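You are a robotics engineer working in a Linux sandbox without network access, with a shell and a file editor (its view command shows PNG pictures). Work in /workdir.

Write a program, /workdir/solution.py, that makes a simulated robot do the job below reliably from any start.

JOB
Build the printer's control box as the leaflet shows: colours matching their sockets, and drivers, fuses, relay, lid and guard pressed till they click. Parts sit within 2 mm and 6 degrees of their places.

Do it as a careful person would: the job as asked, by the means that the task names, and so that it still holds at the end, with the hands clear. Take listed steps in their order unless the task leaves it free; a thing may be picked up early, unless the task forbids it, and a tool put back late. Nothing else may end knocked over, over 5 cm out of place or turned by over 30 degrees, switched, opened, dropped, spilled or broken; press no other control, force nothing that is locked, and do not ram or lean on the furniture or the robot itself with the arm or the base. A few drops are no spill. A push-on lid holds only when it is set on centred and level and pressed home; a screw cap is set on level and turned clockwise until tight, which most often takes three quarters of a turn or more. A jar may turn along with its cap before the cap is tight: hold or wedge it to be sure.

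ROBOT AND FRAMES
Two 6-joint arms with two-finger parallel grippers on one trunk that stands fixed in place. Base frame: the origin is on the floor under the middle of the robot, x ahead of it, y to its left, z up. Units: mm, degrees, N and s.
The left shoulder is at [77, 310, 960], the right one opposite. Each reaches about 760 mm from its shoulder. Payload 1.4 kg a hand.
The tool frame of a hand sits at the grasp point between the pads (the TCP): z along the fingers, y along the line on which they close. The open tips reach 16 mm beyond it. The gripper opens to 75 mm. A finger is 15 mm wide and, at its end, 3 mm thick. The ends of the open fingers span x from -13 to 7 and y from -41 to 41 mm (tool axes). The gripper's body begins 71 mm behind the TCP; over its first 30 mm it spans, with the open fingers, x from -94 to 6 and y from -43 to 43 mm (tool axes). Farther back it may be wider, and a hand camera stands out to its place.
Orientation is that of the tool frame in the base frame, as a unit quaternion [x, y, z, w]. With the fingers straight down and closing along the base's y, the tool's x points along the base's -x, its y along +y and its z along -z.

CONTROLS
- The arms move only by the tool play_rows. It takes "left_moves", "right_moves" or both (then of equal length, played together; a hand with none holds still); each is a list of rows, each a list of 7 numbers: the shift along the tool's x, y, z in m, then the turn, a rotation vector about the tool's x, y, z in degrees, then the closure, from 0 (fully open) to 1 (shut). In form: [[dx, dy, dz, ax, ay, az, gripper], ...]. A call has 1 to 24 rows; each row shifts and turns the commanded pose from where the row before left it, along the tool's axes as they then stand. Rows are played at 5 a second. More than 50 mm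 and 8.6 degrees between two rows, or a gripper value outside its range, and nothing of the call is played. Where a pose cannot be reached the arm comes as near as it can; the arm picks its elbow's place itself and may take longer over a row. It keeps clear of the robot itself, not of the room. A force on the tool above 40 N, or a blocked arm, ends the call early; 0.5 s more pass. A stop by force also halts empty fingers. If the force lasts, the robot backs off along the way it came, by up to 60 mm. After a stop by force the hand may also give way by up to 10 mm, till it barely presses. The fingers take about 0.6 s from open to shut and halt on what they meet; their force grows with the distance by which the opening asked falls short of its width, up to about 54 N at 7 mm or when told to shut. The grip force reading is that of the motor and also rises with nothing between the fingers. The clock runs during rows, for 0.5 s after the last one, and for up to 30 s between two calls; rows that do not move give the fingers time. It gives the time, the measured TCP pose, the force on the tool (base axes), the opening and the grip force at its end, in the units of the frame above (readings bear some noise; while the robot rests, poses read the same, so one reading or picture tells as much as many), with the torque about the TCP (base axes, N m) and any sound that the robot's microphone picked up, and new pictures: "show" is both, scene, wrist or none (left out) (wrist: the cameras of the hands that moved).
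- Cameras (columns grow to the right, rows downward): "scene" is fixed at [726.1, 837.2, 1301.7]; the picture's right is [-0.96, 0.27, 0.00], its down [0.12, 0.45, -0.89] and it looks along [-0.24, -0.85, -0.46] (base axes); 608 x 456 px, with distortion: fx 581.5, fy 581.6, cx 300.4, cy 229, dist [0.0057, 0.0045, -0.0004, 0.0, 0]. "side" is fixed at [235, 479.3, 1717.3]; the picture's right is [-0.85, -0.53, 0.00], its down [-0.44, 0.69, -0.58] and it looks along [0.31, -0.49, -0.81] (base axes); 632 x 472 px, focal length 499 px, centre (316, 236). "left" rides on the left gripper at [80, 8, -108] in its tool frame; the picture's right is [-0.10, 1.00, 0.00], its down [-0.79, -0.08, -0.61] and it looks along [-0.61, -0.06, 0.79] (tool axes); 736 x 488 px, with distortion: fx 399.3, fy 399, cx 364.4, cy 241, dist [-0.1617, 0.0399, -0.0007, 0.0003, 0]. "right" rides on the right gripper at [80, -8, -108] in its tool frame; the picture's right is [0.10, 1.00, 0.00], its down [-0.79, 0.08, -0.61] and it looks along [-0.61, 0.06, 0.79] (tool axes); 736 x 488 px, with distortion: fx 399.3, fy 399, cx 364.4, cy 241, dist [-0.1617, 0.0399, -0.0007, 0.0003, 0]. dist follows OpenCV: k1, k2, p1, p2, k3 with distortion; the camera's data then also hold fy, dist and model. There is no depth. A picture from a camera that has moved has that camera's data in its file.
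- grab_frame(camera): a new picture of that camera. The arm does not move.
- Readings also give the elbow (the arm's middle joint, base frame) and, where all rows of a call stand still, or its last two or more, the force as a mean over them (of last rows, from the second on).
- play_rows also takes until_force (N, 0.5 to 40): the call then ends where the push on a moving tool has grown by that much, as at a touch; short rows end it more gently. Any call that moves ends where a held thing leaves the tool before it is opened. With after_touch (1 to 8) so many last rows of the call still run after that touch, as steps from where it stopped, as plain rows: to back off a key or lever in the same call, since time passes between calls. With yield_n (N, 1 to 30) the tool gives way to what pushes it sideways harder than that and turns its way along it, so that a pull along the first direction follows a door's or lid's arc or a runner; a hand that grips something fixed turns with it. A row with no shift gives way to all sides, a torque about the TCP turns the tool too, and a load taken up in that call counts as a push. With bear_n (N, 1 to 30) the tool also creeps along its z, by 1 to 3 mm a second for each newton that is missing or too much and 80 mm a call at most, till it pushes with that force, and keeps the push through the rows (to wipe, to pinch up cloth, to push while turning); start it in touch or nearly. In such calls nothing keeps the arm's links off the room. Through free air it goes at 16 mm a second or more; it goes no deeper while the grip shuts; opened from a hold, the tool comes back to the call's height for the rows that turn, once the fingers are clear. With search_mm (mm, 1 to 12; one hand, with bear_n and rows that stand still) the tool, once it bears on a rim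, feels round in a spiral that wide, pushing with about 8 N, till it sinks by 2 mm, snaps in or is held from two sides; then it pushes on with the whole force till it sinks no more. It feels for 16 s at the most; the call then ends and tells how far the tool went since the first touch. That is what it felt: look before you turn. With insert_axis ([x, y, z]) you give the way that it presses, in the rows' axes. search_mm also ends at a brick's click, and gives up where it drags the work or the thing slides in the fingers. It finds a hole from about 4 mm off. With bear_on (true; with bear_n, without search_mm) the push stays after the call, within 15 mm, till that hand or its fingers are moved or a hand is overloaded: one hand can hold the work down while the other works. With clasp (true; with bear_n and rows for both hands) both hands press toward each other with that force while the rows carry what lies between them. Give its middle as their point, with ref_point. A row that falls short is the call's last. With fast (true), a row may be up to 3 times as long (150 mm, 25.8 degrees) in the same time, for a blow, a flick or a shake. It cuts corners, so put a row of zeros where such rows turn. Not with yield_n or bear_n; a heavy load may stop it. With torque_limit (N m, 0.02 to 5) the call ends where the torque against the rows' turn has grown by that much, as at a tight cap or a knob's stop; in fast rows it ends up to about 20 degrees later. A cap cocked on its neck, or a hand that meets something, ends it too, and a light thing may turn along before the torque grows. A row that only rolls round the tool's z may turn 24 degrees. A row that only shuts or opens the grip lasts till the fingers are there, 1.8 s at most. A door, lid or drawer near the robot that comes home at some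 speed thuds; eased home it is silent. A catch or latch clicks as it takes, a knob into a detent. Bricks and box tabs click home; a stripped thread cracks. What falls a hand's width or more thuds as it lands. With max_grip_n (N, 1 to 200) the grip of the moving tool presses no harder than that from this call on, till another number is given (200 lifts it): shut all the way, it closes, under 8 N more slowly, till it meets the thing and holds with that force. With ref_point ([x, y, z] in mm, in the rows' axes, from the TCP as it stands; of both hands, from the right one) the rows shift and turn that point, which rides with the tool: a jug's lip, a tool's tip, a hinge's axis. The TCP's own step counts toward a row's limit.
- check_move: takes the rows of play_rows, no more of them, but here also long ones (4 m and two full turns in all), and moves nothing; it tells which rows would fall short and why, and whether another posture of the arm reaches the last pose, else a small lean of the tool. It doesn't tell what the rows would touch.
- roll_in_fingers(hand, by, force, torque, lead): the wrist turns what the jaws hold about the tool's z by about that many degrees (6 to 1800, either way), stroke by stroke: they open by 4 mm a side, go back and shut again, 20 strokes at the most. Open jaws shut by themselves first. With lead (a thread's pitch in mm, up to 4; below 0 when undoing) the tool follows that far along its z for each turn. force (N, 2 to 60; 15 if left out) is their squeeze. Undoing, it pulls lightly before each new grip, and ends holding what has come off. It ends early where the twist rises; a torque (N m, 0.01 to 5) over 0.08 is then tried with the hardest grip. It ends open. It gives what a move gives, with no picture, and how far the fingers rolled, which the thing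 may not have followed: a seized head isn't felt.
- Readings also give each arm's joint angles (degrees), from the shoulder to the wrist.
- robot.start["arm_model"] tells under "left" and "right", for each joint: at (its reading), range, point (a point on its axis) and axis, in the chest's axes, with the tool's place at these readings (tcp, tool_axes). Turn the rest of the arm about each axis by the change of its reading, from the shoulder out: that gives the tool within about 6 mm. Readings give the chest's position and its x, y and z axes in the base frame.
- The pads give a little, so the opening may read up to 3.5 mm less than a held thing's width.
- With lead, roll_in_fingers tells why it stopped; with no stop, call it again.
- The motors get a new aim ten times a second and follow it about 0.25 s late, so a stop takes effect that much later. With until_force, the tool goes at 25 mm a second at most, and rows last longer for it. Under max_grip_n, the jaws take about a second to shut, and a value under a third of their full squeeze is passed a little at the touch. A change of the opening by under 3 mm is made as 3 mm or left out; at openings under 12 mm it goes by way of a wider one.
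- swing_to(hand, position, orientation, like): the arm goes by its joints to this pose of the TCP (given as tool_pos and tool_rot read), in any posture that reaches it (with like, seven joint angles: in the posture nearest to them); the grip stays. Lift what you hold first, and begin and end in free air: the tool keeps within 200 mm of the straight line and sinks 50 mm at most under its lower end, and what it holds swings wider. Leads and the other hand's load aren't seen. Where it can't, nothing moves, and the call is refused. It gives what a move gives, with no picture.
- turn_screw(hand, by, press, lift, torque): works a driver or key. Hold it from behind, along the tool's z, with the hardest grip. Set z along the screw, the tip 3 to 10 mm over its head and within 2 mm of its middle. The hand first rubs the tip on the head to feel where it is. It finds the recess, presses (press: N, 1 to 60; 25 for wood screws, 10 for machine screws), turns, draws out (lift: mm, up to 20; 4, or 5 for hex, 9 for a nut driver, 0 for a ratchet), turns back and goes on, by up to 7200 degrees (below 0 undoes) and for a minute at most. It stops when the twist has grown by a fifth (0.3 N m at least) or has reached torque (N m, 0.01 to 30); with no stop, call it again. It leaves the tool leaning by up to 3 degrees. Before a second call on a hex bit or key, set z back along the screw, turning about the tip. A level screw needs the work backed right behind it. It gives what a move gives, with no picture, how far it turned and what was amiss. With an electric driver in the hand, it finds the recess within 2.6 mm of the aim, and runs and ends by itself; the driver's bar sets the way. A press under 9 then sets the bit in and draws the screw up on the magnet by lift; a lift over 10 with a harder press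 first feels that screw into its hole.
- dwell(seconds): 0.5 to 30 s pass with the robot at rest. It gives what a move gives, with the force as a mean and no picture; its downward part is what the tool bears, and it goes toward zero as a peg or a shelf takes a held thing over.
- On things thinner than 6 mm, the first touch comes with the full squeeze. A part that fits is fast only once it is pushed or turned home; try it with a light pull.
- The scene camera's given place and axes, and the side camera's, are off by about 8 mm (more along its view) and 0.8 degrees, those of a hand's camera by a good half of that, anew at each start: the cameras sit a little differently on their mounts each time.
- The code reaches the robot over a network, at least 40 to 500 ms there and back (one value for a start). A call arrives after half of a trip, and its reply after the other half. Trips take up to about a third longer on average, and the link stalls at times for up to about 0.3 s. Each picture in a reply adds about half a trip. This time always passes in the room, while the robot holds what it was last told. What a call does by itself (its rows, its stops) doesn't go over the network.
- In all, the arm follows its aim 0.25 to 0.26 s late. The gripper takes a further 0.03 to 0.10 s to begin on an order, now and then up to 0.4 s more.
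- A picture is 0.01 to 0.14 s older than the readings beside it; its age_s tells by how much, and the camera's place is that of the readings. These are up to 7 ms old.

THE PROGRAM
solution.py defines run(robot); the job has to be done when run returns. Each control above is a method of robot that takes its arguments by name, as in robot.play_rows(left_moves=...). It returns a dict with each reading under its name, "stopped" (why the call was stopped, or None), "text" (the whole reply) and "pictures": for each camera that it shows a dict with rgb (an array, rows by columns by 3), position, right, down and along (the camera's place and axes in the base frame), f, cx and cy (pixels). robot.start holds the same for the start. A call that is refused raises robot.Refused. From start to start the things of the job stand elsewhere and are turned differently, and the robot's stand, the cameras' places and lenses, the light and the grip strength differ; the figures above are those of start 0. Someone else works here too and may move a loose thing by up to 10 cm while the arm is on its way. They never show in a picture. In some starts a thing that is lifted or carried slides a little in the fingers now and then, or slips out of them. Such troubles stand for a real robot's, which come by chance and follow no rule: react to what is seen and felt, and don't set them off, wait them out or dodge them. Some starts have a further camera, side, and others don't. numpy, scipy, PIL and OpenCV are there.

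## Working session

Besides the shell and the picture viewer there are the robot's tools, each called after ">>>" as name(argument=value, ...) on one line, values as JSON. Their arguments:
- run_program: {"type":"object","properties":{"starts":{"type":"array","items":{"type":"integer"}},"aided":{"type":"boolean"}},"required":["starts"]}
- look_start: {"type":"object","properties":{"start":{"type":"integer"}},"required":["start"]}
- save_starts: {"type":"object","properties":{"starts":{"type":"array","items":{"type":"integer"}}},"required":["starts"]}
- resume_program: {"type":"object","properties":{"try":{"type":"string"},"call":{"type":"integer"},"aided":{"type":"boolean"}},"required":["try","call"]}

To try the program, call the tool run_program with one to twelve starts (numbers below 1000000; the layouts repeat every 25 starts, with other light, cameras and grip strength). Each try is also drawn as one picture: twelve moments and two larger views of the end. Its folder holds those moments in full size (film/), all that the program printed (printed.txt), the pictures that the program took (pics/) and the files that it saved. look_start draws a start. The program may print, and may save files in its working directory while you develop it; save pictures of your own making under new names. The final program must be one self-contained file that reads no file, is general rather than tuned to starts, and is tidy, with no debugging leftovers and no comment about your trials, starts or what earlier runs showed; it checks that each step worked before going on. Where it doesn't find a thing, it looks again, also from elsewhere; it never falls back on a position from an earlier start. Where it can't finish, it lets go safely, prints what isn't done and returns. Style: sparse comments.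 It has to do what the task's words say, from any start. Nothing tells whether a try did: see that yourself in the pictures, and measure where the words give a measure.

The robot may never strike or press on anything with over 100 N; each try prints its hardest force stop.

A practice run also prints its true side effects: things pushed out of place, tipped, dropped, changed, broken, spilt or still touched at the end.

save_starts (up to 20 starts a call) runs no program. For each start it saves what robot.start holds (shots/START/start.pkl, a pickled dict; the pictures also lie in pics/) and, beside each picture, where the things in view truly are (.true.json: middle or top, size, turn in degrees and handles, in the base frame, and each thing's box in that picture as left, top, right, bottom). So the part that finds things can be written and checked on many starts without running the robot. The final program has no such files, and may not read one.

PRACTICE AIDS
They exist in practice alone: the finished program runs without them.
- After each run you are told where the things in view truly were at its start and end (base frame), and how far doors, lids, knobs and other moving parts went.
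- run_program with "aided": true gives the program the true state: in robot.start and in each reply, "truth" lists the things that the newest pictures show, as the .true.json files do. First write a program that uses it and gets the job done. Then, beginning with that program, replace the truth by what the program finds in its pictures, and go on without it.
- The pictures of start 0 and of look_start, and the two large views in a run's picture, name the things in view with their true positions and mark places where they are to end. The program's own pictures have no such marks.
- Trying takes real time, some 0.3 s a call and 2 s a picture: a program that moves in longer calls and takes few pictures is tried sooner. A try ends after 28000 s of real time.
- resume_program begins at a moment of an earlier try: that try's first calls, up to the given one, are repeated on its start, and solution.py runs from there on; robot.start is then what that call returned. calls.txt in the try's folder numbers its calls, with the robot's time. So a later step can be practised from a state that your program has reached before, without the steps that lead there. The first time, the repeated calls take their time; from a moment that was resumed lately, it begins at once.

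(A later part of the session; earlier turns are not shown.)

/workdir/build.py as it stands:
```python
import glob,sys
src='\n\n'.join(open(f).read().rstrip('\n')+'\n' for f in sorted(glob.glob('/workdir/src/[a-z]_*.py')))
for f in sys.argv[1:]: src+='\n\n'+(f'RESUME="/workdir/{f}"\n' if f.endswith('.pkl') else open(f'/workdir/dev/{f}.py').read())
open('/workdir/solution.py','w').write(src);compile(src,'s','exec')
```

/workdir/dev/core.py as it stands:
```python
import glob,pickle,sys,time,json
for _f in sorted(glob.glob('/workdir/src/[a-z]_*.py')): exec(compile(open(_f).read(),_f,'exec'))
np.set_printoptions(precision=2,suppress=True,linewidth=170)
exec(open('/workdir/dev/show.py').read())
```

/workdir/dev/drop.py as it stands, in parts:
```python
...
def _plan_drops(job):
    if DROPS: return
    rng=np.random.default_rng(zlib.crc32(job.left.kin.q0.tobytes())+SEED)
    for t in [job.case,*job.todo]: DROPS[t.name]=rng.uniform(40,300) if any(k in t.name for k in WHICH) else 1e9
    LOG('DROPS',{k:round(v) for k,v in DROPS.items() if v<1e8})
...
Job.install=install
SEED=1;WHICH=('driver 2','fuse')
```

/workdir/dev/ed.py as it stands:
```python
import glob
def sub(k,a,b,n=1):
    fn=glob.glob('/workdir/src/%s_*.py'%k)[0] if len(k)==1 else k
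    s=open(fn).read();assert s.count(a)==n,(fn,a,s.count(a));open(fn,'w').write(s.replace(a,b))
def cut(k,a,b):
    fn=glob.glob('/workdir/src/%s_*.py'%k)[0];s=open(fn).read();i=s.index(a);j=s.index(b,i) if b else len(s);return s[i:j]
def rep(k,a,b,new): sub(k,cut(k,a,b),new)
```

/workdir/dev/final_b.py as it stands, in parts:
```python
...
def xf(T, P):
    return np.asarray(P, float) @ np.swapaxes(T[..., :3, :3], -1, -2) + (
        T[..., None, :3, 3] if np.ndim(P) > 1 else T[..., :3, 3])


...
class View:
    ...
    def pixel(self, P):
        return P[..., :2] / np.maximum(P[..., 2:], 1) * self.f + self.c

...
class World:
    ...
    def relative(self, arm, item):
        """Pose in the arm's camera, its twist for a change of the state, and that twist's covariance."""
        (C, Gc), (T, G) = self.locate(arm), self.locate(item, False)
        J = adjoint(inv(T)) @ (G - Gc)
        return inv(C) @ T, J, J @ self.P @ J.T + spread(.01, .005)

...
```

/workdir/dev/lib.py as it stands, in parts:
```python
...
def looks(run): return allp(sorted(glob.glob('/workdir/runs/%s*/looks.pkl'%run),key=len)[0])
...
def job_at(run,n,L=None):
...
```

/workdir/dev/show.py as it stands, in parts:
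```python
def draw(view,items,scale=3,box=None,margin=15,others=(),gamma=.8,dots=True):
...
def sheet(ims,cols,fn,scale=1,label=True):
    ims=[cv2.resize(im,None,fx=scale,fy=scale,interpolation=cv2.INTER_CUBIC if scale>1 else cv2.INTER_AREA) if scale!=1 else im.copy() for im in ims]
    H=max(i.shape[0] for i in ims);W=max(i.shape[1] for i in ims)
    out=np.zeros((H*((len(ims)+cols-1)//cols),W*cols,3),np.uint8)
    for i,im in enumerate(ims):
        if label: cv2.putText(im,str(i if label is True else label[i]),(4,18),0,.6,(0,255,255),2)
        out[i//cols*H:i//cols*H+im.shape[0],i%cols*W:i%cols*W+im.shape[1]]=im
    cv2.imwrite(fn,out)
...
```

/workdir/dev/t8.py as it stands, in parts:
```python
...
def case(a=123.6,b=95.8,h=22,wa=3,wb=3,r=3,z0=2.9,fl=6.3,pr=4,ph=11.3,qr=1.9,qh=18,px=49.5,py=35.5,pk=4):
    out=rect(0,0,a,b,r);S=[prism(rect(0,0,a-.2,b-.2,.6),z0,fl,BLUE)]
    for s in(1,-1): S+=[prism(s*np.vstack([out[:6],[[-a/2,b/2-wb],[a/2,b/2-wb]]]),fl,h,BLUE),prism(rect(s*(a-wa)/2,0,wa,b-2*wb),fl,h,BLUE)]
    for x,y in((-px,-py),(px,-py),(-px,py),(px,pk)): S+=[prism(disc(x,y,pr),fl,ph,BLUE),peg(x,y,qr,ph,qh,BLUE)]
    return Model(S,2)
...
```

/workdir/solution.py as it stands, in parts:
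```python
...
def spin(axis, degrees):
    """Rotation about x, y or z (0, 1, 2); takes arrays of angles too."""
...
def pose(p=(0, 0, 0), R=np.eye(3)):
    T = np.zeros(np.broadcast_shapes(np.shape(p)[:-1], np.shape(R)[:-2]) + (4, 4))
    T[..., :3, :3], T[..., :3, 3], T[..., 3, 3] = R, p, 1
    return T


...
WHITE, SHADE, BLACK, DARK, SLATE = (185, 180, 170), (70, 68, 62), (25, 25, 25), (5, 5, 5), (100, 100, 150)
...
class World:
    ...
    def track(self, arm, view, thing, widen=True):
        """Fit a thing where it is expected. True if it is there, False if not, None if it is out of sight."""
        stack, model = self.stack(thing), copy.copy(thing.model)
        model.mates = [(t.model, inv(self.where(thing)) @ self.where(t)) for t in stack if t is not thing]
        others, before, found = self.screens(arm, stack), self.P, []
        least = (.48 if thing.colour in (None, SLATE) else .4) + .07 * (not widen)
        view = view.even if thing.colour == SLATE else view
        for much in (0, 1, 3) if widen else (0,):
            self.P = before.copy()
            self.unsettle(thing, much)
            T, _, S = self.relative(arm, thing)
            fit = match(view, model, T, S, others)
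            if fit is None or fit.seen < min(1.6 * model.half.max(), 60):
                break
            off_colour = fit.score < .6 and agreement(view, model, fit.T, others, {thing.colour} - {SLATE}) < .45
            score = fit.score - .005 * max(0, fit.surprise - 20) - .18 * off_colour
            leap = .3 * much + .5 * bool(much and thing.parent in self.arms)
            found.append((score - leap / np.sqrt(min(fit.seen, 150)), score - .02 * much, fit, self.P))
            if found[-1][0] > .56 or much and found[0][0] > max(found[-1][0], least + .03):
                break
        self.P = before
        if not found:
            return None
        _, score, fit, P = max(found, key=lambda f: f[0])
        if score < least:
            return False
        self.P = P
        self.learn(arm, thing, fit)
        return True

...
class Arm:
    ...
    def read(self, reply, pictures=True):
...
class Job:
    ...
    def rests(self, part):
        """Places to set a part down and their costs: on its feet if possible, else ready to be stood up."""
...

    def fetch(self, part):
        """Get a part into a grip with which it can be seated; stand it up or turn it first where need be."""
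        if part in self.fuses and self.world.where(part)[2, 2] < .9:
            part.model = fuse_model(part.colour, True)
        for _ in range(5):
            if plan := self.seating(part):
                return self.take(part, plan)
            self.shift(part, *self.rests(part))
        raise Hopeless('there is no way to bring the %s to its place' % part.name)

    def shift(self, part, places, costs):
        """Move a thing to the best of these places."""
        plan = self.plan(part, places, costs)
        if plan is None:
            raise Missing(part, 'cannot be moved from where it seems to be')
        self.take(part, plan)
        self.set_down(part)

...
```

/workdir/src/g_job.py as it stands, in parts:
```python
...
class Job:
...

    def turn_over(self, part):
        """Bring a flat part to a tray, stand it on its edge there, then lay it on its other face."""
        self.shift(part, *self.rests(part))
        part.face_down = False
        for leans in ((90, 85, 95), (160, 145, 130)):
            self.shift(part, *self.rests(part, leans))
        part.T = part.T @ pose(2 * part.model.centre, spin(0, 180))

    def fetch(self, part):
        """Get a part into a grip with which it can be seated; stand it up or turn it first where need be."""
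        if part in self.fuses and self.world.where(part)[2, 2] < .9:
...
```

View /workdir/v/a.png

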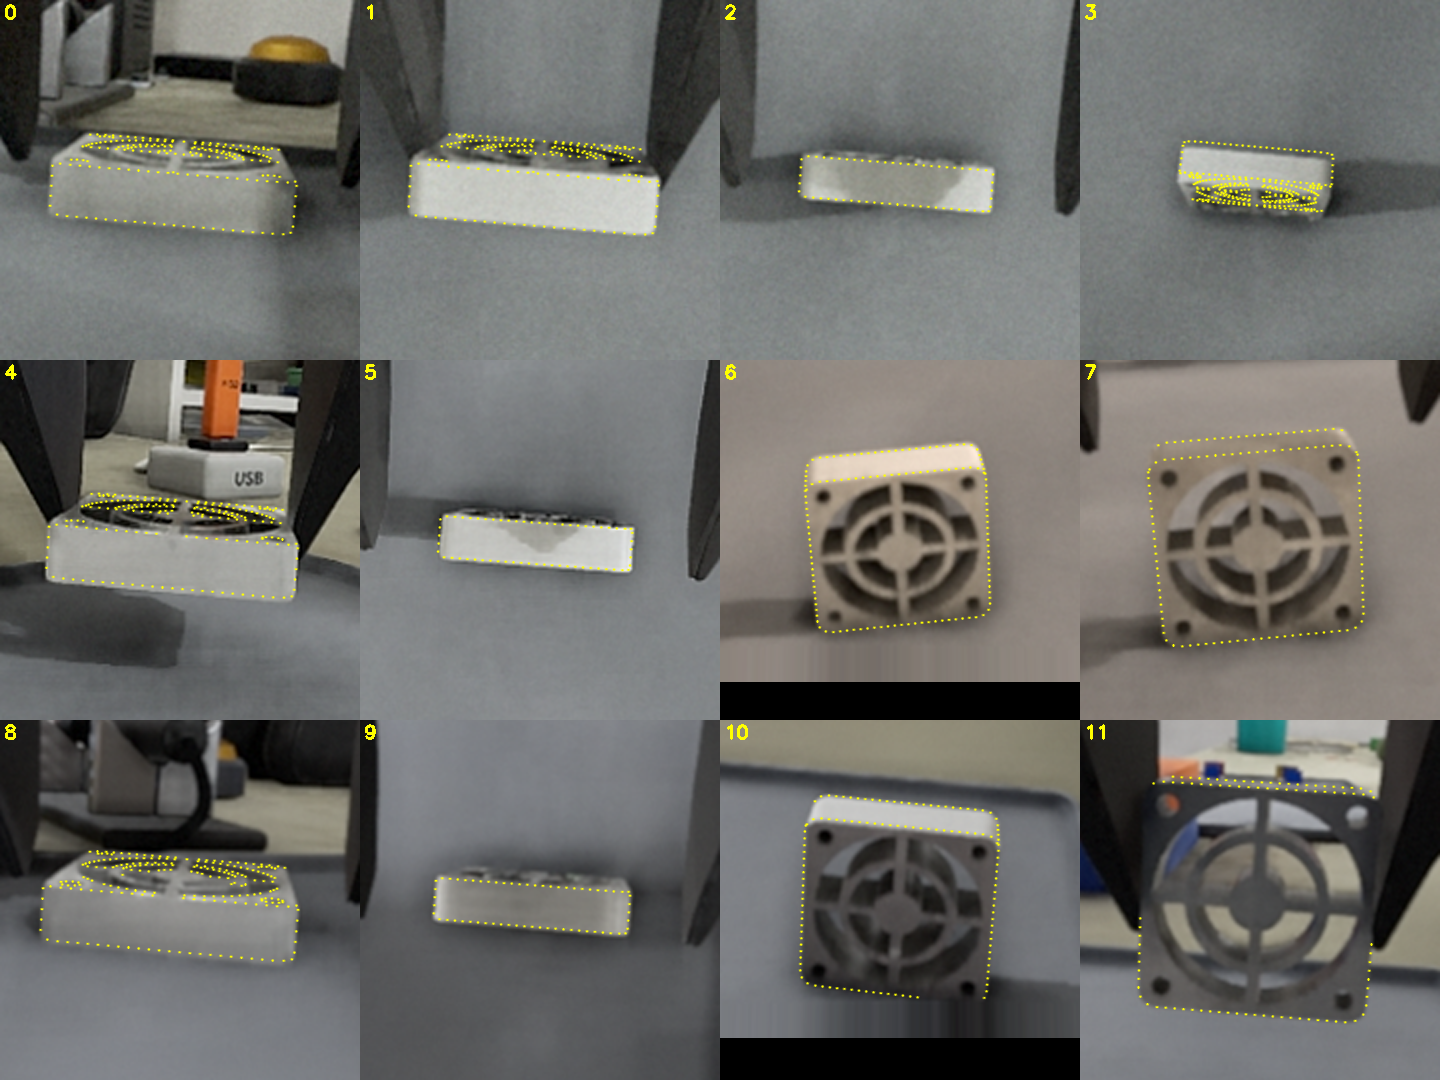

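```bash
cd /workdir; python - <<'EOF'
exec(open('dev/ed.py').read())
sub('d','''least = (.48 if thing.colour in (None, SLATE) else .4) + .07 * (not widen)''','''least = (.48 if thing.colour in (None, SLATE) else .4) + .07 * (not widen) - .15 * thing.face_down''')
rep('g','    def turn_over(','    def fetch(','''    def turn_over(self, part):
        """Bring a flat part to a tray, stand it on its edge there, then lay it on its other face."""
        try:
            for leans in ((), (90, 85, 95), (160, 145, 130)):
                self.shift(part, *self.rests(part, leans))
            part.T = part.T @ pose(2 * part.model.centre, spin(0, 180))
        finally:
            part.face_down = False

''')
s=open('dev/drop.py').read().replace("rng.uniform(40,300)","rng.uniform(*RANGE)").replace("SEED=1;WHICH=('driver 2','fuse')","SEED=1;WHICH=('driver 2','fuse');RANGE=(40,300)")
open('dev/drop.py','w').write(s)
open('dev/top.py','w').write('''WHICH=('lid','fan','guard');RANGE=(60,400)
_inst4=Job.install
def install(s,part):
    if part in s.drivers or part in s.fuses or part is s.relay: return
    _inst4(s,part)
Job.install=install
''')
EOF
python build.py show hooks drop top; tail -3 solution.py
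```

```text
    if part in s.drivers or part in s.fuses or part is s.relay: return
    _inst4(s,part)
Job.install=install
```

>>> run_program(starts=[67,68,69,70,71,72,73,74,75,76,77,78])

```text
start 67: the program ran to its end; ended at 391 s after 117 calls; force stops 0; side effects: none; picture: runs/061_start67/film.png
truly, at the start (base frame, mm): controller case middle [463.0, 45.0, 761.0], turned 28.0 degrees; main board middle [399.0, 254.0, 765.0], turned -90.0 degrees; case fan middle [379.0, -340.0, 759.0], turned -110.0 degrees; stepper driver middle [365.0, 394.0, 765.0], turned -90.0 degrees; stepper driver middle [365.0, 352.0, 765.0], turned -90.0 degrees; stepper driver middle [430.0, 394.0, 765.0], turned -90.0 degrees; stepper driver middle [430.0, 352.0, 765.0], turned -90.0 degrees; blade fuse middle [366.0, 442.0, 764.0], turned -90.0 degrees; blade fuse middle [431.0, 442.0, 764.0], turned -90.0 degrees; relay middle [363.0, -285.0, 762.0], turned -163.0 degrees; case lid middle [446.0, -158.0, 781.0], turned -19.0 degrees; fan guard middle [469.0, -275.0, 758.0], turned 87.0 degrees; board tray middle [395.0, 332.0, 755.0], turned -90.0 degrees; lid tray middle [422.0, -227.0, 754.0], turned -90.0 degrees; brass insert middle [580.0, 390.0, 772.0], slid to 0.0 (shut 0.0, open 3.0); sensor block middle [580.0, 390.0, 761.0], turned -82.0 degrees
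truly, at the end (base frame, mm): controller case middle [359.0, 29.0, 761.0], turned -98.0 degrees; main board middle [359.0, 30.0, 772.0], turned -98.0 degrees; case fan middle [379.0, -340.0, 759.0], turned -110.0 degrees; stepper driver middle [365.0, 394.0, 765.0], turned -90.0 degrees; stepper driver middle [365.0, 352.0, 765.0], turned -90.0 degrees; stepper driver middle [430.0, 394.0, 765.0], turned -90.0 degrees; stepper driver middle [430.0, 352.0, 765.0], turned -90.0 degrees; blade fuse middle [366.0, 442.0, 764.0], turned -90.0 degrees; blade fuse middle [431.0, 442.0, 764.0], turned -90.0 degrees; relay middle [363.0, -285.0, 762.0], turned -165.0 degrees; case lid middle [345.0, -42.0, 798.0], turned -108.0 degrees; fan guard middle [469.0, -275.0, 758.0], turned 87.0 degrees; board tray middle [395.0, 332.0, 755.0], turned -90.0 degrees; red lead middle [433.0, -470.0, 752.0]; green lead middle [433.0, -538.0, 752.0]; lid tray middle [422.0, -227.0, 754.0], turned -90.0 degrees
truly, parts that move: brass insert slides from 0 (shut) to 3 (open) mm: 0 at the start, 0 to 0 on the way, 0 at the end; test fan turns from 0 (shut) to 360 (open) degrees: 0 at the start, 0 to 0 on the way, 0 at the end
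Again with the lid: test drop.
Again with the lid: the lid cannot be moved from where it seems to be.
Again with the lid: the lid cannot be moved from where it seems to be.
Again with the lid: the lid cannot be moved from where it seems to be.
Again with the lid: the lid cannot be moved from where it seems to be.
Again with the lid: the lid cannot be moved from where it seems to be.
Again with the lid: the lid cannot be moved from where it seems to be.
Again with the lid: the lid cannot be moved from where it seems to be.
Stopped: too many mishaps with the lid.
Not done: lid, fan, guard
t 391.2

start 68: the program ran to its end; ended at 533 s after 160 calls; force stops 0; side effects: none; picture: runs/061_start68/film.png
truly, at the start (base frame, mm): controller case middle [600.0, -7.0, 761.0], turned -13.0 degrees; main board middle [532.0, 196.0, 765.0], turned -87.0 degrees; case fan middle [501.0, -399.0, 759.0], turned 105.0 degrees; stepper driver middle [490.0, 334.0, 765.0], turned -87.0 degrees; stepper driver middle [492.0, 292.0, 765.0], turned -87.0 degrees; stepper driver middle [555.0, 337.0, 765.0], turned -87.0 degrees; stepper driver middle [557.0, 295.0, 765.0], turned -87.0 degrees; blade fuse middle [488.0, 382.0, 764.0], turned -87.0 degrees; blade fuse middle [553.0, 385.0, 764.0], turned -87.0 degrees; relay middle [594.0, -464.0, 758.0], turned 117.0 degrees; case lid middle [527.0, -170.0, 781.0], turned 171.0 degrees; fan guard middle [543.0, -321.0, 758.0], turned 72.0 degrees; red lead middle [533.0, -520.0, 752.0]; green lead middle [533.0, -588.0, 752.0]; lid tray middle [524.0, -262.0, 754.0], turned -90.0 degrees; blue lead middle [533.0, -656.0, 752.0]
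truly, at the end (base frame, mm): controller case middle [463.0, 28.0, 761.0], turned -89.0 degrees; main board middle [463.0, 28.0, 772.0], turned -89.0 degrees; case fan middle [501.0, -399.0, 759.0], turned 105.0 degrees; stepper driver middle [490.0, 334.0, 765.0], turned -87.0 degrees; stepper driver middle [492.0, 292.0, 765.0], turned -87.0 degrees; stepper driver middle [555.0, 337.0, 765.0], turned -87.0 degrees; stepper driver middle [557.0, 295.0, 765.0], turned -87.0 degrees; blade fuse middle [488.0, 382.0, 764.0], turned -87.0 degrees; blade fuse middle [553.0, 385.0, 764.0], turned -87.0 degrees; relay middle [594.0, -464.0, 758.0], turned 117.0 degrees; case lid middle [465.0, 9.0, 797.0], turned 90.0 degrees; fan guard middle [543.0, -321.0, 758.0], turned 72.0 degrees; lid tray middle [524.0, -262.0, 754.0], turned -90.0 degrees; board tray middle [523.0, 274.0, 755.0], turned -87.0 degrees; red lead middle [533.0, -520.0, 752.0]; green lead middle [533.0, -588.0, 752.0]
truly, parts that move: brass insert slides from 0 (shut) to 3 (open) mm: 0 at the start, 0 to 0 on the way, 0 at the end
Again with the lid: test drop.
Again with the lid: the lid cannot be moved from where it seems to be.
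Again with the lid: the lid cannot be moved from where it seems to be.
Again with the lid: the lid cannot be moved from where it seems to be.
Again with the lid: the lid cannot be moved from where it seems to be.
Again with the lid: the lid cannot be moved from where it seems to be.
Again with the lid: the lid cannot be moved from where it seems to be.
Again with the lid: the lid cannot be moved from where it seems to be.
Stopped: too many mishaps with the lid.
Not done: lid, fan, guard
t 532.9

start 69: the program ran to its end; ended at 386 s after 113 calls; force stops 0; side effects: none; picture: runs/061_start69/film.png
truly, at the start (base frame, mm): controller case middle [493.0, -100.0, 761.0], turned -89.0 degrees; main board middle [423.0, 89.0, 765.0], turned -94.0 degrees; case fan middle [363.0, -431.0, 759.0], turned 120.0 degrees; stepper driver middle [398.0, 231.0, 765.0], turned -94.0 degrees; stepper driver middle [395.0, 189.0, 765.0], turned -94.0 degrees; stepper driver middle [463.0, 227.0, 765.0], turned -94.0 degrees; stepper driver middle [460.0, 185.0, 765.0], turned -94.0 degrees; blade fuse middle [401.0, 279.0, 764.0], turned -94.0 degrees; blade fuse middle [466.0, 274.0, 764.0], turned -94.0 degrees; relay middle [402.0, -504.0, 762.0], turned -94.0 degrees; case lid middle [426.0, -277.0, 781.0], turned -92.0 degrees; fan guard middle [481.0, -489.0, 758.0], turned -17.0 degrees; board tray middle [424.0, 167.0, 755.0], turned -94.0 degrees; lid tray middle [419.0, -354.0, 754.0], turned -92.0 degrees; brass insert middle [580.0, 240.0, 772.0], slid to 0.0 (shut 0.0, open 3.0); sensor block middle [580.0, 240.0, 761.0], turned -82.0 degrees
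truly, at the end (base frame, mm): controller case middle [364.0, -80.0, 761.0], turned -90.0 degrees; main board middle [364.0, -79.0, 772.0], turned -90.0 degrees; case fan middle [363.0, -431.0, 759.0], turned 120.0 degrees; stepper driver middle [398.0, 231.0, 765.0], turned -94.0 degrees; stepper driver middle [395.0, 189.0, 765.0], turned -94.0 degrees; stepper driver middle [463.0, 227.0, 765.0], turned -94.0 degrees; stepper driver middle [460.0, 185.0, 765.0], turned -94.0 degrees; blade fuse middle [401.0, 279.0, 764.0], turned -94.0 degrees; blade fuse middle [466.0, 274.0, 764.0], turned -94.0 degrees; relay middle [402.0, -504.0, 762.0], turned -97.0 degrees; case lid middle [380.0, -188.0, 788.0], turned -89.0 degrees; fan guard middle [481.0, -489.0, 758.0], turned -17.0 degrees; lid tray middle [419.0, -354.0, 754.0], turned -92.0 degrees; board tray middle [424.0, 167.0, 755.0], turned -94.0 degrees; red lead middle [433.0, -620.0, 752.0]; battery cell middle [560.0, 390.0, 759.0], turned 0.0 degrees
truly, parts that move: brass insert slides from 0 (shut) to 3 (open) mm: 0 at the start, 0 to 0 on the way, 0 at the end; cell charger test button slides from 0 (shut) to 3 (open) mm: -0 at the start, -0 to -0 on the way, -0 at the end
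Again with the lid: test drop.
Again with the lid: the lid cannot be moved from where it seems to be.
Again with the lid: the lid cannot be moved from where it seems to be.
Again with the lid: the lid cannot be moved from where it seems to be.
Again with the lid: the lid cannot be moved from where it seems to be.
Again with the lid: the lid cannot be moved from where it seems to be.
Again with the lid: the lid cannot be moved from where it seems to be.
Again with the lid: the lid cannot be moved from where it seems to be.
Stopped: too many mishaps with the lid.
Not done: lid, fan, guard
t 386.3

start 70: the program ran to its end; ended at 556 s after 194 calls; force stops 0; side effects: none; picture: runs/061_start70/film.png
truly, at the start (base frame, mm): controller case middle [506.0, 56.0, 761.0], turned 158.0 degrees; main board middle [430.0, 250.0, 765.0], turned -87.0 degrees; case fan middle [415.0, -333.0, 759.0], turned 97.0 degrees; stepper driver middle [387.0, 388.0, 765.0], turned -87.0 degrees; stepper driver middle [389.0, 346.0, 765.0], turned -87.0 degrees; stepper driver middle [452.0, 392.0, 765.0], turned -87.0 degrees; stepper driver middle [454.0, 350.0, 765.0], turned -87.0 degrees; blade fuse middle [384.0, 436.0, 764.0], turned -87.0 degrees; blade fuse middle [449.0, 440.0, 764.0], turned -87.0 degrees; relay middle [428.0, -249.0, 762.0], turned -140.0 degrees; case lid middle [430.0, -120.0, 781.0], turned -91.0 degrees; fan guard middle [492.0, -242.0, 758.0], turned 149.0 degrees; red lead middle [433.0, -470.0, 752.0]; green lead middle [433.0, -538.0, 752.0]; red plug middle [524.0, -453.0, 755.0], turned 1.0 degrees; red plug middle [524.0, -487.0, 755.0], turned 15.0 degrees
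truly, at the end (base frame, mm): controller case middle [362.0, 44.0, 761.0], turned -91.0 degrees; main board middle [362.0, 44.0, 772.0], turned -91.0 degrees; case fan middle [362.0, 44.0, 811.0], turned 179.0 degrees; stepper driver middle [387.0, 388.0, 765.0], turned -87.0 degrees; stepper driver middle [389.0, 346.0, 765.0], turned -87.0 degrees; stepper driver middle [452.0, 392.0, 765.0], turned -87.0 degrees; stepper driver middle [454.0, 350.0, 765.0], turned -87.0 degrees; blade fuse middle [384.0, 436.0, 764.0], turned -87.0 degrees; blade fuse middle [449.0, 440.0, 764.0], turned -87.0 degrees; relay middle [428.0, -249.0, 762.0], turned -130.0 degrees; case lid middle [362.0, 44.0, 795.0], turned -91.0 degrees; fan guard middle [362.0, 44.0, 821.0], turned -1.0 degrees; board tray middle [420.0, 328.0, 755.0], turned -87.0 degrees; red lead middle [433.0, -470.0, 752.0]; green lead middle [433.0, -538.0, 752.0]; red plug middle [524.0, -453.0, 755.0], turned 1.0 degrees
truly, parts that move: brass insert slides from 0 (shut) to 3 (open) mm: 0 at the start, 0 to 0 on the way, 0 at the end; test fan turns from 0 (shut) to 360 (open) degrees: 0 at the start, 0 to 0 on the way, 0 at the end
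Again with the fan: test drop.
Again with the guard: test drop.
The control box is built.
t 555.5

start 71: the program ran to its end; ended at 832 s after 337 calls; force stops 0; side effects: none; picture: runs/061_start71/film.png
truly, at the start (base frame, mm): controller case middle [438.0, 4.0, 761.0], turned 96.0 degrees; main board middle [443.0, 222.0, 765.0], turned -89.0 degrees; case fan middle [363.0, -398.0, 759.0], turned 142.0 degrees; stepper driver middle [407.0, 361.0, 765.0], turned -89.0 degrees; stepper driver middle [407.0, 319.0, 765.0], turned -89.0 degrees; stepper driver middle [472.0, 362.0, 765.0], turned -89.0 degrees; stepper driver middle [472.0, 320.0, 765.0], turned -89.0 degrees; blade fuse middle [406.0, 409.0, 764.0], turned -89.0 degrees; blade fuse middle [471.0, 410.0, 764.0], turned -89.0 degrees; relay middle [529.0, -366.0, 758.0], turned 84.0 degrees; case lid middle [381.0, -226.0, 781.0], turned -78.0 degrees; fan guard middle [434.0, -377.0, 758.0], turned -24.0 degrees; red lead middle [433.0, -520.0, 752.0]; green lead middle [433.0, -588.0, 752.0]; lid tray middle [400.0, -265.0, 754.0], turned -91.0 degrees; red plug middle [524.0, -503.0, 755.0], turned 1.0 degrees
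truly, at the end (base frame, mm): controller case middle [380.0, 16.0, 761.0], turned -114.0 degrees; main board middle [380.0, 16.0, 772.0], turned -114.0 degrees; case fan middle [380.0, 16.0, 811.0], turned 66.0 degrees; stepper driver middle [407.0, 361.0, 765.0], turned -89.0 degrees; stepper driver middle [407.0, 319.0, 765.0], turned -89.0 degrees; stepper driver middle [472.0, 362.0, 765.0], turned -89.0 degrees; stepper driver middle [472.0, 320.0, 765.0], turned -89.0 degrees; blade fuse middle [406.0, 409.0, 764.0], turned -89.0 degrees; blade fuse middle [471.0, 410.0, 764.0], turned -89.0 degrees; relay middle [529.0, -366.0, 758.0], turned 84.0 degrees; case lid middle [380.0, 16.0, 795.0], turned -114.0 degrees; fan guard middle [380.0, 16.0, 821.0], turned 156.0 degrees; board tray middle [437.0, 300.0, 755.0], turned -89.0 degrees; lid tray middle [400.0, -266.0, 754.0], turned -91.0 degrees; red lead middle [433.0, -520.0, 752.0]; green lead middle [433.0, -588.0, 752.0]
truly, parts that move: brass insert slides from 0 (shut) to 3 (open) mm: 0 at the start, 0 to 0 on the way, 0 at the end
Again with the fan: test drop.
Again with the guard: test drop.
Again with the guard: the guard does not go home.
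The control box is built.
t 831.9

start 72: the program ran to its end; ended at 487 s after 137 calls; force stops 0; side effects: none; picture: runs/061_start72/film.png
truly, at the start (base frame, mm): controller case middle [623.0, 58.0, 761.0], turned 72.0 degrees; main board middle [501.0, 260.0, 765.0], turned -89.0 degrees; case fan middle [461.0, -336.0, 759.0], turned 78.0 degrees; stepper driver middle [465.0, 400.0, 765.0], turned -89.0 degrees; stepper driver middle [465.0, 358.0, 765.0], turned -89.0 degrees; stepper driver middle [530.0, 400.0, 765.0], turned -89.0 degrees; stepper driver middle [530.0, 358.0, 765.0], turned -89.0 degrees; blade fuse middle [464.0, 447.0, 764.0], turned -89.0 degrees; blade fuse middle [529.0, 448.0, 764.0], turned -89.0 degrees; relay middle [496.0, -391.0, 758.0], turned -177.0 degrees; case lid middle [525.0, -214.0, 781.0], turned 7.0 degrees; fan guard middle [556.0, -322.0, 758.0], turned 52.0 degrees; red lead middle [533.0, -470.0, 752.0]; green lead middle [533.0, -538.0, 752.0]; board tray middle [495.0, 338.0, 755.0], turned -89.0 degrees; blue lead middle [533.0, -606.0, 752.0]
truly, at the end (base frame, mm): controller case middle [444.0, 28.0, 761.0], turned -91.0 degrees; main board middle [444.0, 28.0, 772.0], turned -91.0 degrees; case fan middle [461.0, -336.0, 759.0], turned 78.0 degrees; stepper driver middle [465.0, 400.0, 765.0], turned -89.0 degrees; stepper driver middle [465.0, 358.0, 765.0], turned -89.0 degrees; stepper driver middle [530.0, 400.0, 765.0], turned -89.0 degrees; stepper driver middle [530.0, 358.0, 765.0], turned -89.0 degrees; blade fuse middle [464.0, 447.0, 764.0], turned -89.0 degrees; blade fuse middle [529.0, 448.0, 764.0], turned -89.0 degrees; relay middle [496.0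, -391.0, 758.0], turned -177.0 degrees; case lid middle [455.0, -80.0, 789.0], turned 74.0 degrees; fan guard middle [556.0, -322.0, 758.0], turned 52.0 degrees; board tray middle [495.0, 338.0, 755.0], turned -89.0 degrees; red lead middle [533.0, -470.0, 752.0]; green lead middle [533.0, -538.0, 752.0]; lid tray middle [518.0, -215.0, 754.0], turned -90.0 degrees
truly, parts that move: brass insert slides from 0 (shut) to 3 (open) mm: 0 at the start, 0 to 0 on the way, 0 at the end
Again with the lid: test drop.
Again with the lid: the lid cannot be moved from where it seems to be.
Again with the lid: the lid cannot be moved from where it seems to be.
Again with the lid: the lid cannot be moved from where it seems to be.
Again with the lid: the lid cannot be moved from where it seems to be.
Again with the lid: the lid cannot be moved from where it seems to be.
Again with the lid: the lid cannot be moved from where it seems to be.
Again with the lid: the lid cannot be moved from where it seems to be.
Stopped: too many mishaps with the lid.
Not done: lid, fan, guard
t 487.3

start 73: the program ran to its end; ended at 425 s after 128 calls; force stops 0; side effects: none; picture: runs/061_start73/film.png
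truly, at the start (base frame, mm): controller case middle [546.0, -96.0, 761.0], turned -15.0 degrees; main board middle [450.0, 106.0, 765.0], turned -91.0 degrees; case fan middle [414.0, -445.0, 759.0], turned -132.0 degrees; stepper driver middle [418.0, 247.0, 765.0], turned -91.0 degrees; stepper driver middle [418.0, 205.0, 765.0], turned -91.0 degrees; stepper driver middle [483.0, 245.0, 765.0], turned -91.0 degrees; stepper driver middle [483.0, 203.0, 765.0], turned -91.0 degrees; blade fuse middle [420.0, 294.0, 764.0], turned -91.0 degrees; blade fuse middle [485.0, 293.0, 764.0], turned -91.0 degrees; relay middle [585.0, -549.0, 758.0], turned 55.0 degrees; case lid middle [473.0, -287.0, 781.0], turned -90.0 degrees; fan guard middle [514.0, -425.0, 758.0], turned -85.0 degrees; lid tray middle [468.0, -365.0, 754.0], turned -90.0 degrees; board tray middle [447.0, 184.0, 755.0], turned -91.0 degrees; soldering iron middle [725.0, -340.0, 789.0], turned -90.0 degrees; soldering iron cord middle [706.0, -278.0, 756.0]
truly, at the end (base frame, mm): controller case middle [398.0, -50.0, 761.0], turned -89.0 degrees; main board middle [398.0, -50.0, 772.0], turned -89.0 degrees; case fan middle [414.0, -445.0, 759.0], turned -132.0 degrees; stepper driver middle [418.0, 247.0, 765.0], turned -91.0 degrees; stepper driver middle [418.0, 205.0, 765.0], turned -91.0 degrees; stepper driver middle [483.0, 245.0, 765.0], turned -91.0 degrees; stepper driver middle [483.0, 203.0, 765.0], turned -91.0 degrees; blade fuse middle [420.0, 294.0, 764.0], turned -91.0 degrees; blade fuse middle [485.0, 293.0, 764.0], turned -91.0 degrees; relay middle [585.0, -549.0, 758.0], turned 55.0 degrees; case lid middle [450.0, -194.0, 786.0], turned -90.0 degrees; fan guard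 middle [514.0, -425.0, 758.0], turned -85.0 degrees; lid tray middle [468.0, -365.0, 754.0], turned -90.0 degrees; board tray middle [447.0, 184.0, 755.0], turned -91.0 degrees; red lead middle [483.0, -620.0, 752.0]; battery cell middle [610.0, 390.0, 759.0], turned 0.0 degrees
truly, parts that move: brass insert slides from 0 (shut) to 3 (open) mm: 0 at the start, 0 to 0 on the way, 0 at the end
Again with the lid: test drop.
Again with the lid: the lid cannot be moved from where it seems to be.
Again with the lid: the lid cannot be moved from where it seems to be.
Again with the lid: the lid cannot be moved from where it seems to be.
Again with the lid: the lid cannot be moved from where it seems to be.
Again with the lid: the lid cannot be moved from where it seems to be.
Again with the lid: the lid cannot be moved from where it seems to be.
Again with the lid: the lid cannot be moved from where it seems to be.
Stopped: too many mishaps with the lid.
Not done: lid, fan, guard
t 424.4

start 74: the program ran to its end; ended at 423 s after 122 calls; force stops 0; side effects: none; picture: runs/061_start74/film.png
truly, at the start (base frame, mm): controller case middle [449.0, 8.0, 761.0], turned -36.0 degrees; main board middle [476.0, 251.0, 765.0], turned -95.0 degrees; case fan middle [517.0, -362.0, 759.0], turned 69.0 degrees; stepper driver middle [452.0, 393.0, 765.0], turned -95.0 degrees; stepper driver middle [449.0, 351.0, 765.0], turned -95.0 degrees; stepper driver middle [517.0, 388.0, 765.0], turned -95.0 degrees; stepper driver middle [514.0, 346.0, 765.0], turned -95.0 degrees; blade fuse middle [456.0, 441.0, 764.0], turned -95.0 degrees; blade fuse middle [521.0, 435.0, 764.0], turned -95.0 degrees; relay middle [445.0, -347.0, 762.0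], turned -130.0 degrees; case lid middle [478.0, -181.0, 781.0], turned -94.0 degrees; fan guard middle [440.0, -284.0, 758.0], turned 9.0 degrees; red lead middle [483.0, -470.0, 752.0]; green lead middle [483.0, -538.0, 752.0]; lid tray middle [468.0, -259.0, 754.0], turned -94.0 degrees; blue lead middle [483.0, -606.0, 752.0]
truly, at the end (base frame, mm): controller case middle [412.0, 34.0, 761.0], turned -89.0 degrees; main board middle [412.0, 35.0, 772.0], turned -89.0 degrees; case fan middle [517.0, -362.0, 759.0], turned 69.0 degrees; stepper driver middle [452.0, 393.0, 765.0], turned -95.0 degrees; stepper driver middle [449.0, 351.0, 765.0], turned -95.0 degrees; stepper driver middle [517.0, 388.0, 765.0], turned -95.0 degrees; stepper driver middle [514.0, 346.0, 765.0], turned -95.0 degrees; blade fuse middle [456.0, 441.0, 764.0], turned -95.0 degrees; blade fuse middle [521.0, 435.0, 764.0], turned -95.0 degrees; relay middle [445.0, -347.0, 762.0], turned -134.0 degrees; case lid middle [409.0, -55.0, 792.0], turned -86.0 degrees; fan guard middle [440.0, -284.0, 758.0], turned 9.0 degrees; red lead middle [483.0, -470.0, 752.0]; board tray middle [477.0, 329.0, 755.0], turned -95.0 degrees; lid tray middle [468.0, -259.0, 754.0], turned -94.0 degrees; green lead middle [483.0, -538.0, 752.0]
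truly, parts that move: brass insert slides from 0 (shut) to 3 (open) mm: 0 at the start, 0 to 0 on the way, 0 at the end
Again with the lid: test drop.
Again with the lid: the lid cannot be moved from where it seems to be.
Again with the lid: the lid cannot be moved from where it seems to be.
Again with the lid: the lid cannot be moved from where it seems to be.
Again with the lid: the lid cannot be moved from where it seems to be.
Again with the lid: the lid cannot be moved from where it seems to be.
Again with the lid: the lid cannot be moved from where it seems to be.
Again with the lid: the lid cannot be moved from where it seems to be.
Stopped: too many mishaps with the lid.
Not done: lid, fan, guard
t 422.6

start 75: the program ran to its end; ended at 406 s after 121 calls; force stops 0; side effects: none; picture: runs/061_start75/film.png
truly, at the start (base frame, mm): controller case middle [602.0, -51.0, 761.0], turned -179.0 degrees; main board middle [539.0, 133.0, 765.0], turned -90.0 degrees; case fan middle [564.0, -421.0, 759.0], turned -38.0 degrees; stepper driver middle [505.0, 273.0, 765.0], turned -90.0 degrees; stepper driver middle [505.0, 231.0, 765.0], turned -90.0 degrees; stepper driver middle [570.0, 273.0, 765.0], turned -90.0 degrees; stepper driver middle [570.0, 231.0, 765.0], turned -90.0 degrees; blade fuse middle [506.0, 321.0, 764.0], turned -90.0 degrees; blade fuse middle [571.0, 321.0, 764.0], turned -90.0 degrees; relay middle [524.0, -511.0, 758.0], turned -102.0 degrees; case lid middle [529.0, -210.0, 781.0], turned -91.0 degrees; fan guard middle [560.0, -313.0, 758.0], turned -135.0 degrees; lid tray middle [523.0, -288.0, 754.0], turned -91.0 degrees; board tray middle [535.0, 211.0, 755.0], turned -90.0 degrees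; battery cell middle [660.0, 440.0, 759.0], turned 0.0 degrees
truly, at the end (base frame, mm): controller case middle [473.0, -26.0, 761.0], turned -92.0 degrees; main board middle [472.0, -25.0, 772.0], turned -92.0 degrees; case fan middle [564.0, -421.0, 759.0], turned -38.0 degrees; stepper driver middle [505.0, 273.0, 765.0], turned -90.0 degrees; stepper driver middle [505.0, 231.0, 765.0], turned -90.0 degrees; stepper driver middle [570.0, 273.0, 765.0], turned -90.0 degrees; stepper driver middle [570.0, 231.0, 765.0], turned -90.0 degrees; blade fuse middle [506.0, 321.0, 764.0], turned -90.0 degrees; blade fuse middle [571.0, 321.0, 764.0], turned -90.0 degrees; relay middle [524.0, -511.0, 758.0], turned -102.0 degrees; case lid middle [478.0, -122.0, 789.0], turned -89.0 degrees; fan guard middle [560.0, -313.0, 758.0], turned -135.0 degrees; lid tray middle [523.0, -288.0, 754.0], turned -91.0 degrees; board tray middle [535.0, 211.0, 755.0], turned -90.0 degrees; red lead middle [533.0, -570.0, 752.0]; green lead middle [533.0, -638.0, 752.0]
truly, parts that move: brass insert slides from 0 (shut) to 3 (open) mm: 0 at the start, 0 to 0 on the way, 0 at the end
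Again with the lid: test drop.
Again with the lid: the lid cannot be moved from where it seems to be.
Again with the lid: the lid cannot be moved from where it seems to be.
Again with the lid: the lid cannot be moved from where it seems to be.
Again with the lid: the lid cannot be moved from where it seems to be.
Again with the lid: the lid cannot be moved from where it seems to be.
Again with the lid: the lid cannot be moved from where it seems to be.
Again with the lid: the lid cannot be moved from where it seems to be.
Stopped: too many mishaps with the lid.
Not done: lid, fan, guard
t 405.6

start 76: the program ran to its end; ended at 787 s after 298 calls; force stops 0; side effects: none; picture: runs/061_start76/film.png
truly, at the start (base frame, mm): controller case middle [472.0, 55.0, 761.0], turned 102.0 degrees; main board middle [465.0, 253.0, 765.0], turned -93.0 degrees; case fan middle [420.0, -242.0, 759.0], turned -91.0 degrees; stepper driver middle [437.0, 394.0, 765.0], turned -93.0 degrees; stepper driver middle [435.0, 352.0, 765.0], turned -93.0 degrees; stepper driver middle [501.0, 391.0, 765.0], turned -93.0 degrees; stepper driver middle [500.0, 349.0, 765.0], turned -93.0 degrees; blade fuse middle [439.0, 442.0, 764.0], turned -93.0 degrees; blade fuse middle [504.0, 439.0, 764.0], turned -93.0 degrees; relay middle [458.0, -344.0, 762.0], turned 104.0 degrees; case lid middle [453.0, -110.0, 781.0], turned 126.0 degrees; fan guard middle [467.0, -410.0, 754.0], turned -113.0 degrees; board tray middle [464.0, 331.0, 755.0], turned -93.0 degrees; lid tray middle [461.0, -205.0, 754.0], turned -91.0 degrees; brass insert middle [630.0, 390.0, 772.0], slid to 0.0 (shut 0.0, open 3.0); sensor block middle [630.0, 390.0, 761.0], turned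 -82.0 degrees
truly, at the end (base frame, mm): controller case middle [421.0, 65.0, 761.0], turned -67.0 degrees; main board middle [421.0, 65.0, 772.0], turned -68.0 degrees; case fan middle [421.0, 64.0, 811.0], turned 113.0 degrees; stepper driver middle [437.0, 394.0, 765.0], turned -93.0 degrees; stepper driver middle [435.0, 352.0, 765.0], turned -93.0 degrees; stepper driver middle [501.0, 391.0, 765.0], turned -93.0 degrees; stepper driver middle [500.0, 349.0, 765.0], turned -93.0 degrees; blade fuse middle [439.0, 442.0, 764.0], turned -93.0 degrees; blade fuse middle [504.0, 439.0, 764.0], turned -93.0 degrees; relay middle [458.0, -344.0, 762.0], turned 105.0 degrees; case lid middle [421.0, 65.0, 795.0], turned 113.0 degrees; fan guard middle [421.0, 65.0, 821.0], turned -157.0 degrees; board tray middle [464.0, 331.0, 755.0], turned -93.0 degrees; red lead middle [483.0, -470.0, 752.0]; green lead middle [483.0, -538.0, 752.0]; lid tray middle [461.0, -205.0, 754.0], turned -91.0 degrees
truly, parts that move: brass insert slides from 0 (shut) to 3 (open) mm: 0 at the start, 0 to 0 on the way, 0 at the end
Again with the board: the case is not where it was.
Again with the lid: test drop.
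Again with the fan: test drop.
Again with the guard: test drop.
The control box is built.
t 786.5

start 77: the program ran to its end; ended at 441 s after 122 calls; force stops 0; side effects: none; picture: runs/061_start77/film.png
truly, at the start (base frame, mm): controller case middle [567.0, 1.0, 761.0], turned -83.0 degrees; main board middle [518.0, 208.0, 765.0], turned -88.0 degrees; case fan middle [478.0, -303.0, 759.0], turned -90.0 degrees; stepper driver middle [478.0, 347.0, 765.0], turned -88.0 degrees; stepper driver middle [480.0, 305.0, 765.0], turned -88.0 degrees; stepper driver middle [543.0, 349.0, 765.0], turned -88.0 degrees; stepper driver middle [545.0, 307.0, 765.0], turned -88.0 degrees; blade fuse middle [476.0, 394.0, 764.0], turned -88.0 degrees; blade fuse middle [541.0, 397.0, 764.0], turned -88.0 degrees; relay middle [542.0, -440.0, 758.0], turned 168.0 degrees; case lid middle [556.0, -204.0, 781.0], turned -95.0 degrees; fan guard middle [489.0, -368.0, 758.0], turned 8.0 degrees; lid tray middle [518.0, -265.0, 754.0], turned -90.0 degrees; board tray middle [510.0, 286.0, 755.0], turned -88.0 degrees
truly, at the end (base frame, mm): controller case middle [455.0, 32.0, 761.0], turned -88.0 degrees; main board middle [455.0, 33.0, 772.0], turned -88.0 degrees; case fan middle [478.0, -303.0, 759.0], turned -90.0 degrees; stepper driver middle [478.0, 347.0, 765.0], turned -88.0 degrees; stepper driver middle [480.0, 305.0, 765.0], turned -88.0 degrees; stepper driver middle [543.0, 349.0, 765.0], turned -88.0 degrees; stepper driver middle [545.0, 307.0, 765.0], turned -88.0 degrees; blade fuse middle [476.0, 394.0, 764.0], turned -88.0 degrees; blade fuse middle [541.0, 397.0, 764.0], turned -88.0 degrees; relay middle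 [542.0, -440.0, 758.0], turned 168.0 degrees; case lid middle [461.0, -60.0, 789.0], turned -92.0 degrees; fan guard middle [489.0, -368.0, 758.0], turned 8.0 degrees; lid tray middle [518.0, -265.0, 754.0], turned -90.0 degrees; board tray middle [510.0, 286.0, 755.0], turned -88.0 degrees; red lead middle [533.0, -520.0, 752.0]; green lead middle [533.0, -588.0, 752.0]
truly, parts that move: brass insert slides from 0 (shut) to 3 (open) mm: 0 at the start, 0 to 0 on the way, 0 at the end
Again with the lid: test drop.
Again with the lid: the lid cannot be moved from where it seems to be.
Again with the lid: the lid cannot be moved from where it seems to be.
Again with the lid: the lid cannot be moved from where it seems to be.
Again with the lid: the lid cannot be moved from where it seems to be.
Again with the lid: the lid cannot be moved from where it seems to be.
Again with the lid: the lid cannot be moved from where it seems to be.
Again with the lid: the lid cannot be moved from where it seems to be.
Stopped: too many mishaps with the lid.
Not done: lid, fan, guard
t 441.2

start 78: the program ran to its end; ended at 436 s after 121 calls; force stops 0; side effects: none; picture: runs/061_start78/film.png
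truly, at the start (base frame, mm): controller case middle [398.0, 9.0, 761.0], turned 15.0 degrees; main board middle [431.0, 188.0, 765.0], turned -92.0 degrees; case fan middle [376.0, -298.0, 759.0], turned -92.0 degrees; stepper driver middle [402.0, 329.0, 765.0], turned -92.0 degrees; stepper driver middle [400.0, 287.0, 765.0], turned -92.0 degrees; stepper driver middle [467.0, 327.0, 765.0], turned -92.0 degrees; stepper driver middle [465.0, 285.0, 765.0], turned -92.0 degrees; blade fuse middle [404.0, 377.0, 764.0], turned -92.0 degrees; blade fuse middle [469.0, 374.0, 764.0], turned -92.0 degrees; relay middle [481.0, -391.0, 762.0], turned 153.0 degrees; case lid middle [426.0, -184.0, 781.0], turned -92.0 degrees; fan guard middle [478.0, -287.0, 758.0], turned 19.0 degrees; board tray middle [429.0, 266.0, 755.0], turned -92.0 degrees; lid tray middle [418.0, -262.0, 754.0], turned -92.0 degrees; brass insert middle [580.0, 340.0, 772.0], slid to 0.0 (shut 0.0, open 3.0); sensor block middle [580.0, 340.0, 761.0], turned -82.0 degrees
truly, at the end (base frame, mm): controller case middle [372.0, 31.0, 761.0], turned -96.0 degrees; main board middle [372.0, 31.0, 772.0], turned -96.0 degrees; case fan middle [376.0, -298.0, 759.0], turned -92.0 degrees; stepper driver middle [402.0, 329.0, 765.0], turned -92.0 degrees; stepper driver middle [400.0, 287.0, 765.0], turned -92.0 degrees; stepper driver middle [467.0, 327.0, 765.0], turned -92.0 degrees; stepper driver middle [465.0, 285.0, 765.0], turned -92.0 degrees; blade fuse middle [404.0, 377.0, 764.0], turned -92.0 degrees; blade fuse middle [469.0, 374.0, 764.0], turned -92.0 degrees; relay middle [481.0, -391.0, 762.0], turned 157.0 degrees; case lid middle [351.0, -53.0, 792.0], turned -94.0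 degrees; fan guard middle [478.0, -287.0, 758.0], turned 19.0 degrees; lid tray middle [418.0, -262.0, 754.0], turned -92.0 degrees; red lead middle [433.0, -520.0, 752.0]; board tray middle [429.0, 266.0, 755.0], turned -92.0 degrees; green lead middle [433.0, -588.0, 752.0]
truly, parts that move: brass insert slides from 0 (shut) to 3 (open) mm: 0 at the start, 0 to 0 on the way, 0 at the end
Again with the lid: test drop.
Again with the lid: the lid cannot be moved from where it seems to be.
Again with the lid: the lid cannot be moved from where it seems to be.
Again with the lid: the lid cannot be moved from where it seems to be.
Again with the lid: the lid cannot be moved from where it seems to be.
Again with the lid: the lid cannot be moved from where it seems to be.
Again with the lid: the lid cannot be moved from where it seems to be.
Again with the lid: the lid cannot be moved from where it seems to be.
Stopped: too many mishaps with the lid.
Not done: lid, fan, guard
t 435.6
```

```bash
cd /workdir; cp dev/final_b.py solution.py; for s in 67 68 69 72 73 74 75 77 78; do echo == $s; grep -A8 "DROPPED lid" runs/061_start$s/log.txt | cut -c1-150; done; cat > dev/t63.py <<'EOF'
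exec(open('/workdir/dev/lib.py').read())
ims=[]
for s in (67,68,69,72,73,74,75,77,78):
    run='061_start%d'%s;L=looks(run);n=len(L)-1
    j,a,v=job_at(run,n,L);w=j.world;uv=v.pixel(xf(w.relative(a,j.case)[0],(0,0,0)))
    ims.append(draw(v,[(j.case.model,w.relative(a,j.case)[0])],1,[150,170,720,540]))
sheet(ims,3,'/workdir/v/a.png')
EOF
rm -f v/a.png; python dev/t63.py
```

```text
== 67
 295.1 DROPPED lid [357.  27. 843.] 0.0
 295.1 TROUBLE test drop
 309.8   look040 l 
 321.3   look041 r case NO 0.36,s1 n392
 321.3   ident lid [340. -68. 782.] lead 211  yaw 73 up [0.2 0.  1. ] cpu 1.2
 321.3 SEARCHED 24s cpu 2
 321.3 PLAN lid None 2 cpu 0.0
 321.3 PLAN lid None 384 cpu 0.0
 321.3 TROUBLE the lid cannot be moved from where it seems to be
== 68
 309.6 DROPPED lid [459.  21. 844.] 0.0
 309.6 TROUBLE test drop
 324.9   look039 l case NO 0.45,s1 n447
 339.2   look040 r case NO 0.24,s10 n426
 339.2   ident lid [472. -47. 782.] lead 202  yaw 89 up [-0.  -0.1  1. ] cpu 1.4
 339.2 SEARCHED 28s cpu 3
 339.2 PLAN lid None 2 cpu 0.0
 339.2 PLAN lid None 384 cpu 0.0
 339.2 TROUBLE the lid cannot be moved from where it seems to be
== 69
 311.3 DROPPED lid [ 372. -164.  859.] 0.0
 311.3 TROUBLE test drop
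 316.7   look038 r 
 320.3   look039 r 
 320.3   ident lid [ 383. -203.  782.] lead 221  yaw 92 up [0.1 0.  1. ] cpu 1.2
 320.3 SEARCHED 7s cpu 2
 320.3 PLAN lid None 2 cpu 0.0
 320.3 PLAN lid None 384 cpu 0.0
 320.3 TROUBLE the lid cannot be moved from where it seems to be
== 72
 401.7 DROPPED lid [440. -52. 857.] 0.0
 401.7 TROUBLE test drop
 408.2   look048 r 
 411.8   look049 r 
 411.8   ident lid [444. -95. 782.] lead 203  yaw 75 up [0.1 0.1 1. ] cpu 1.3
 411.8 SEARCHED 8s cpu 2
 411.8 PLAN lid None 2 cpu 0.0
 411.8 PLAN lid None 384 cpu 0.0
 411.8 TROUBLE the lid cannot be moved from where it seems to be
== 73
 336.9 DROPPED lid [ 391. -150.  856.] 0.0
 336.9 TROUBLE test drop
 342.6   look039 r 
 346.3   look040 r 
 346.3   ident lid [ 424. -205.  782.] lead 194  yaw 89 up [-0.1  0.   1. ] cpu 1.3
 346.3 SEARCHED 8s cpu 2
 346.3 PLAN lid None 2 cpu 0.0
 346.3 PLAN lid None 384 cpu 0.0
 346.3 TROUBLE the lid cannot be moved from where it seems to be
== 74
 315.3 DROPPED lid [420.   3. 847.] 0.0
 315.3 TROUBLE test drop
 331.1   look039 l case NO 0.44,s0 n382
 343.4   look040 r case NO 0.40,s2 n366; case NO 0.40,s0 n377
 343.4   ident lid [416. -86. 782.] lead 210  yaw 93 up [ 0.1 -0.1  1. ] cpu 1.3
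 343.4 SEARCHED 26s cpu 3
 343.4 PLAN lid None 2 cpu 0.0
 343.4 PLAN lid None 192 cpu 0.0
 343.4 TROUBLE the lid cannot be moved from where it seems to be
== 75
 326.6 DROPPED lid [460. -96. 859.] 0.0
 326.6 TROUBLE test drop
 332.1   look038 r 
 335.4   look039 r case NO 0.43,s1 n370
 335.4   ident lid [ 463. -133.  782.] lead 211  yaw 93 up [0.1 0.  1. ] cpu 1.3
 335.4 SEARCHED 7s cpu 2
 335.4 PLAN lid None 2 cpu 0.0
 335.4 PLAN lid None 0 cpu 0.0
 335.4 TROUBLE the lid cannot be moved from where it seems to be
== 77
 361.5 DROPPED lid [449. -62. 858.] 0.0
 361.5 TROUBLE test drop
 367.2   look048 r 
 370.5   look049 r case NO 0.46,s3 n362
 370.5   ident lid [449. -96. 782.] lead 196  yaw 87 up [0.1 0.1 1. ] cpu 1.3
 370.5 SEARCHED 7s cpu 2
 370.5 PLAN lid None 2 cpu 0.0
 370.5 PLAN lid None 192 cpu 0.0
 370.5 TROUBLE the lid cannot be moved from where it seems to be
== 78
 346.9 DROPPED lid [375.  -0. 846.] 0.0
 346.9 TROUBLE test drop
 353.8   look041 r case NO 0.35,s2 n434
 357.8   look042 r case NO 0.29,s2 n389
 357.8   ident lid [351. -88. 782.] lead 185  yaw 84 up [ 0.1 -0.1  1. ] cpu 1.3
 357.8 SEARCHED 9s cpu 2
 357.8 PLAN lid None 2 cpu 0.0
 357.8 PLAN lid None 192 cpu 0.0
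 357.8 TROUBLE the lid cannot be moved from where it seems to be
```

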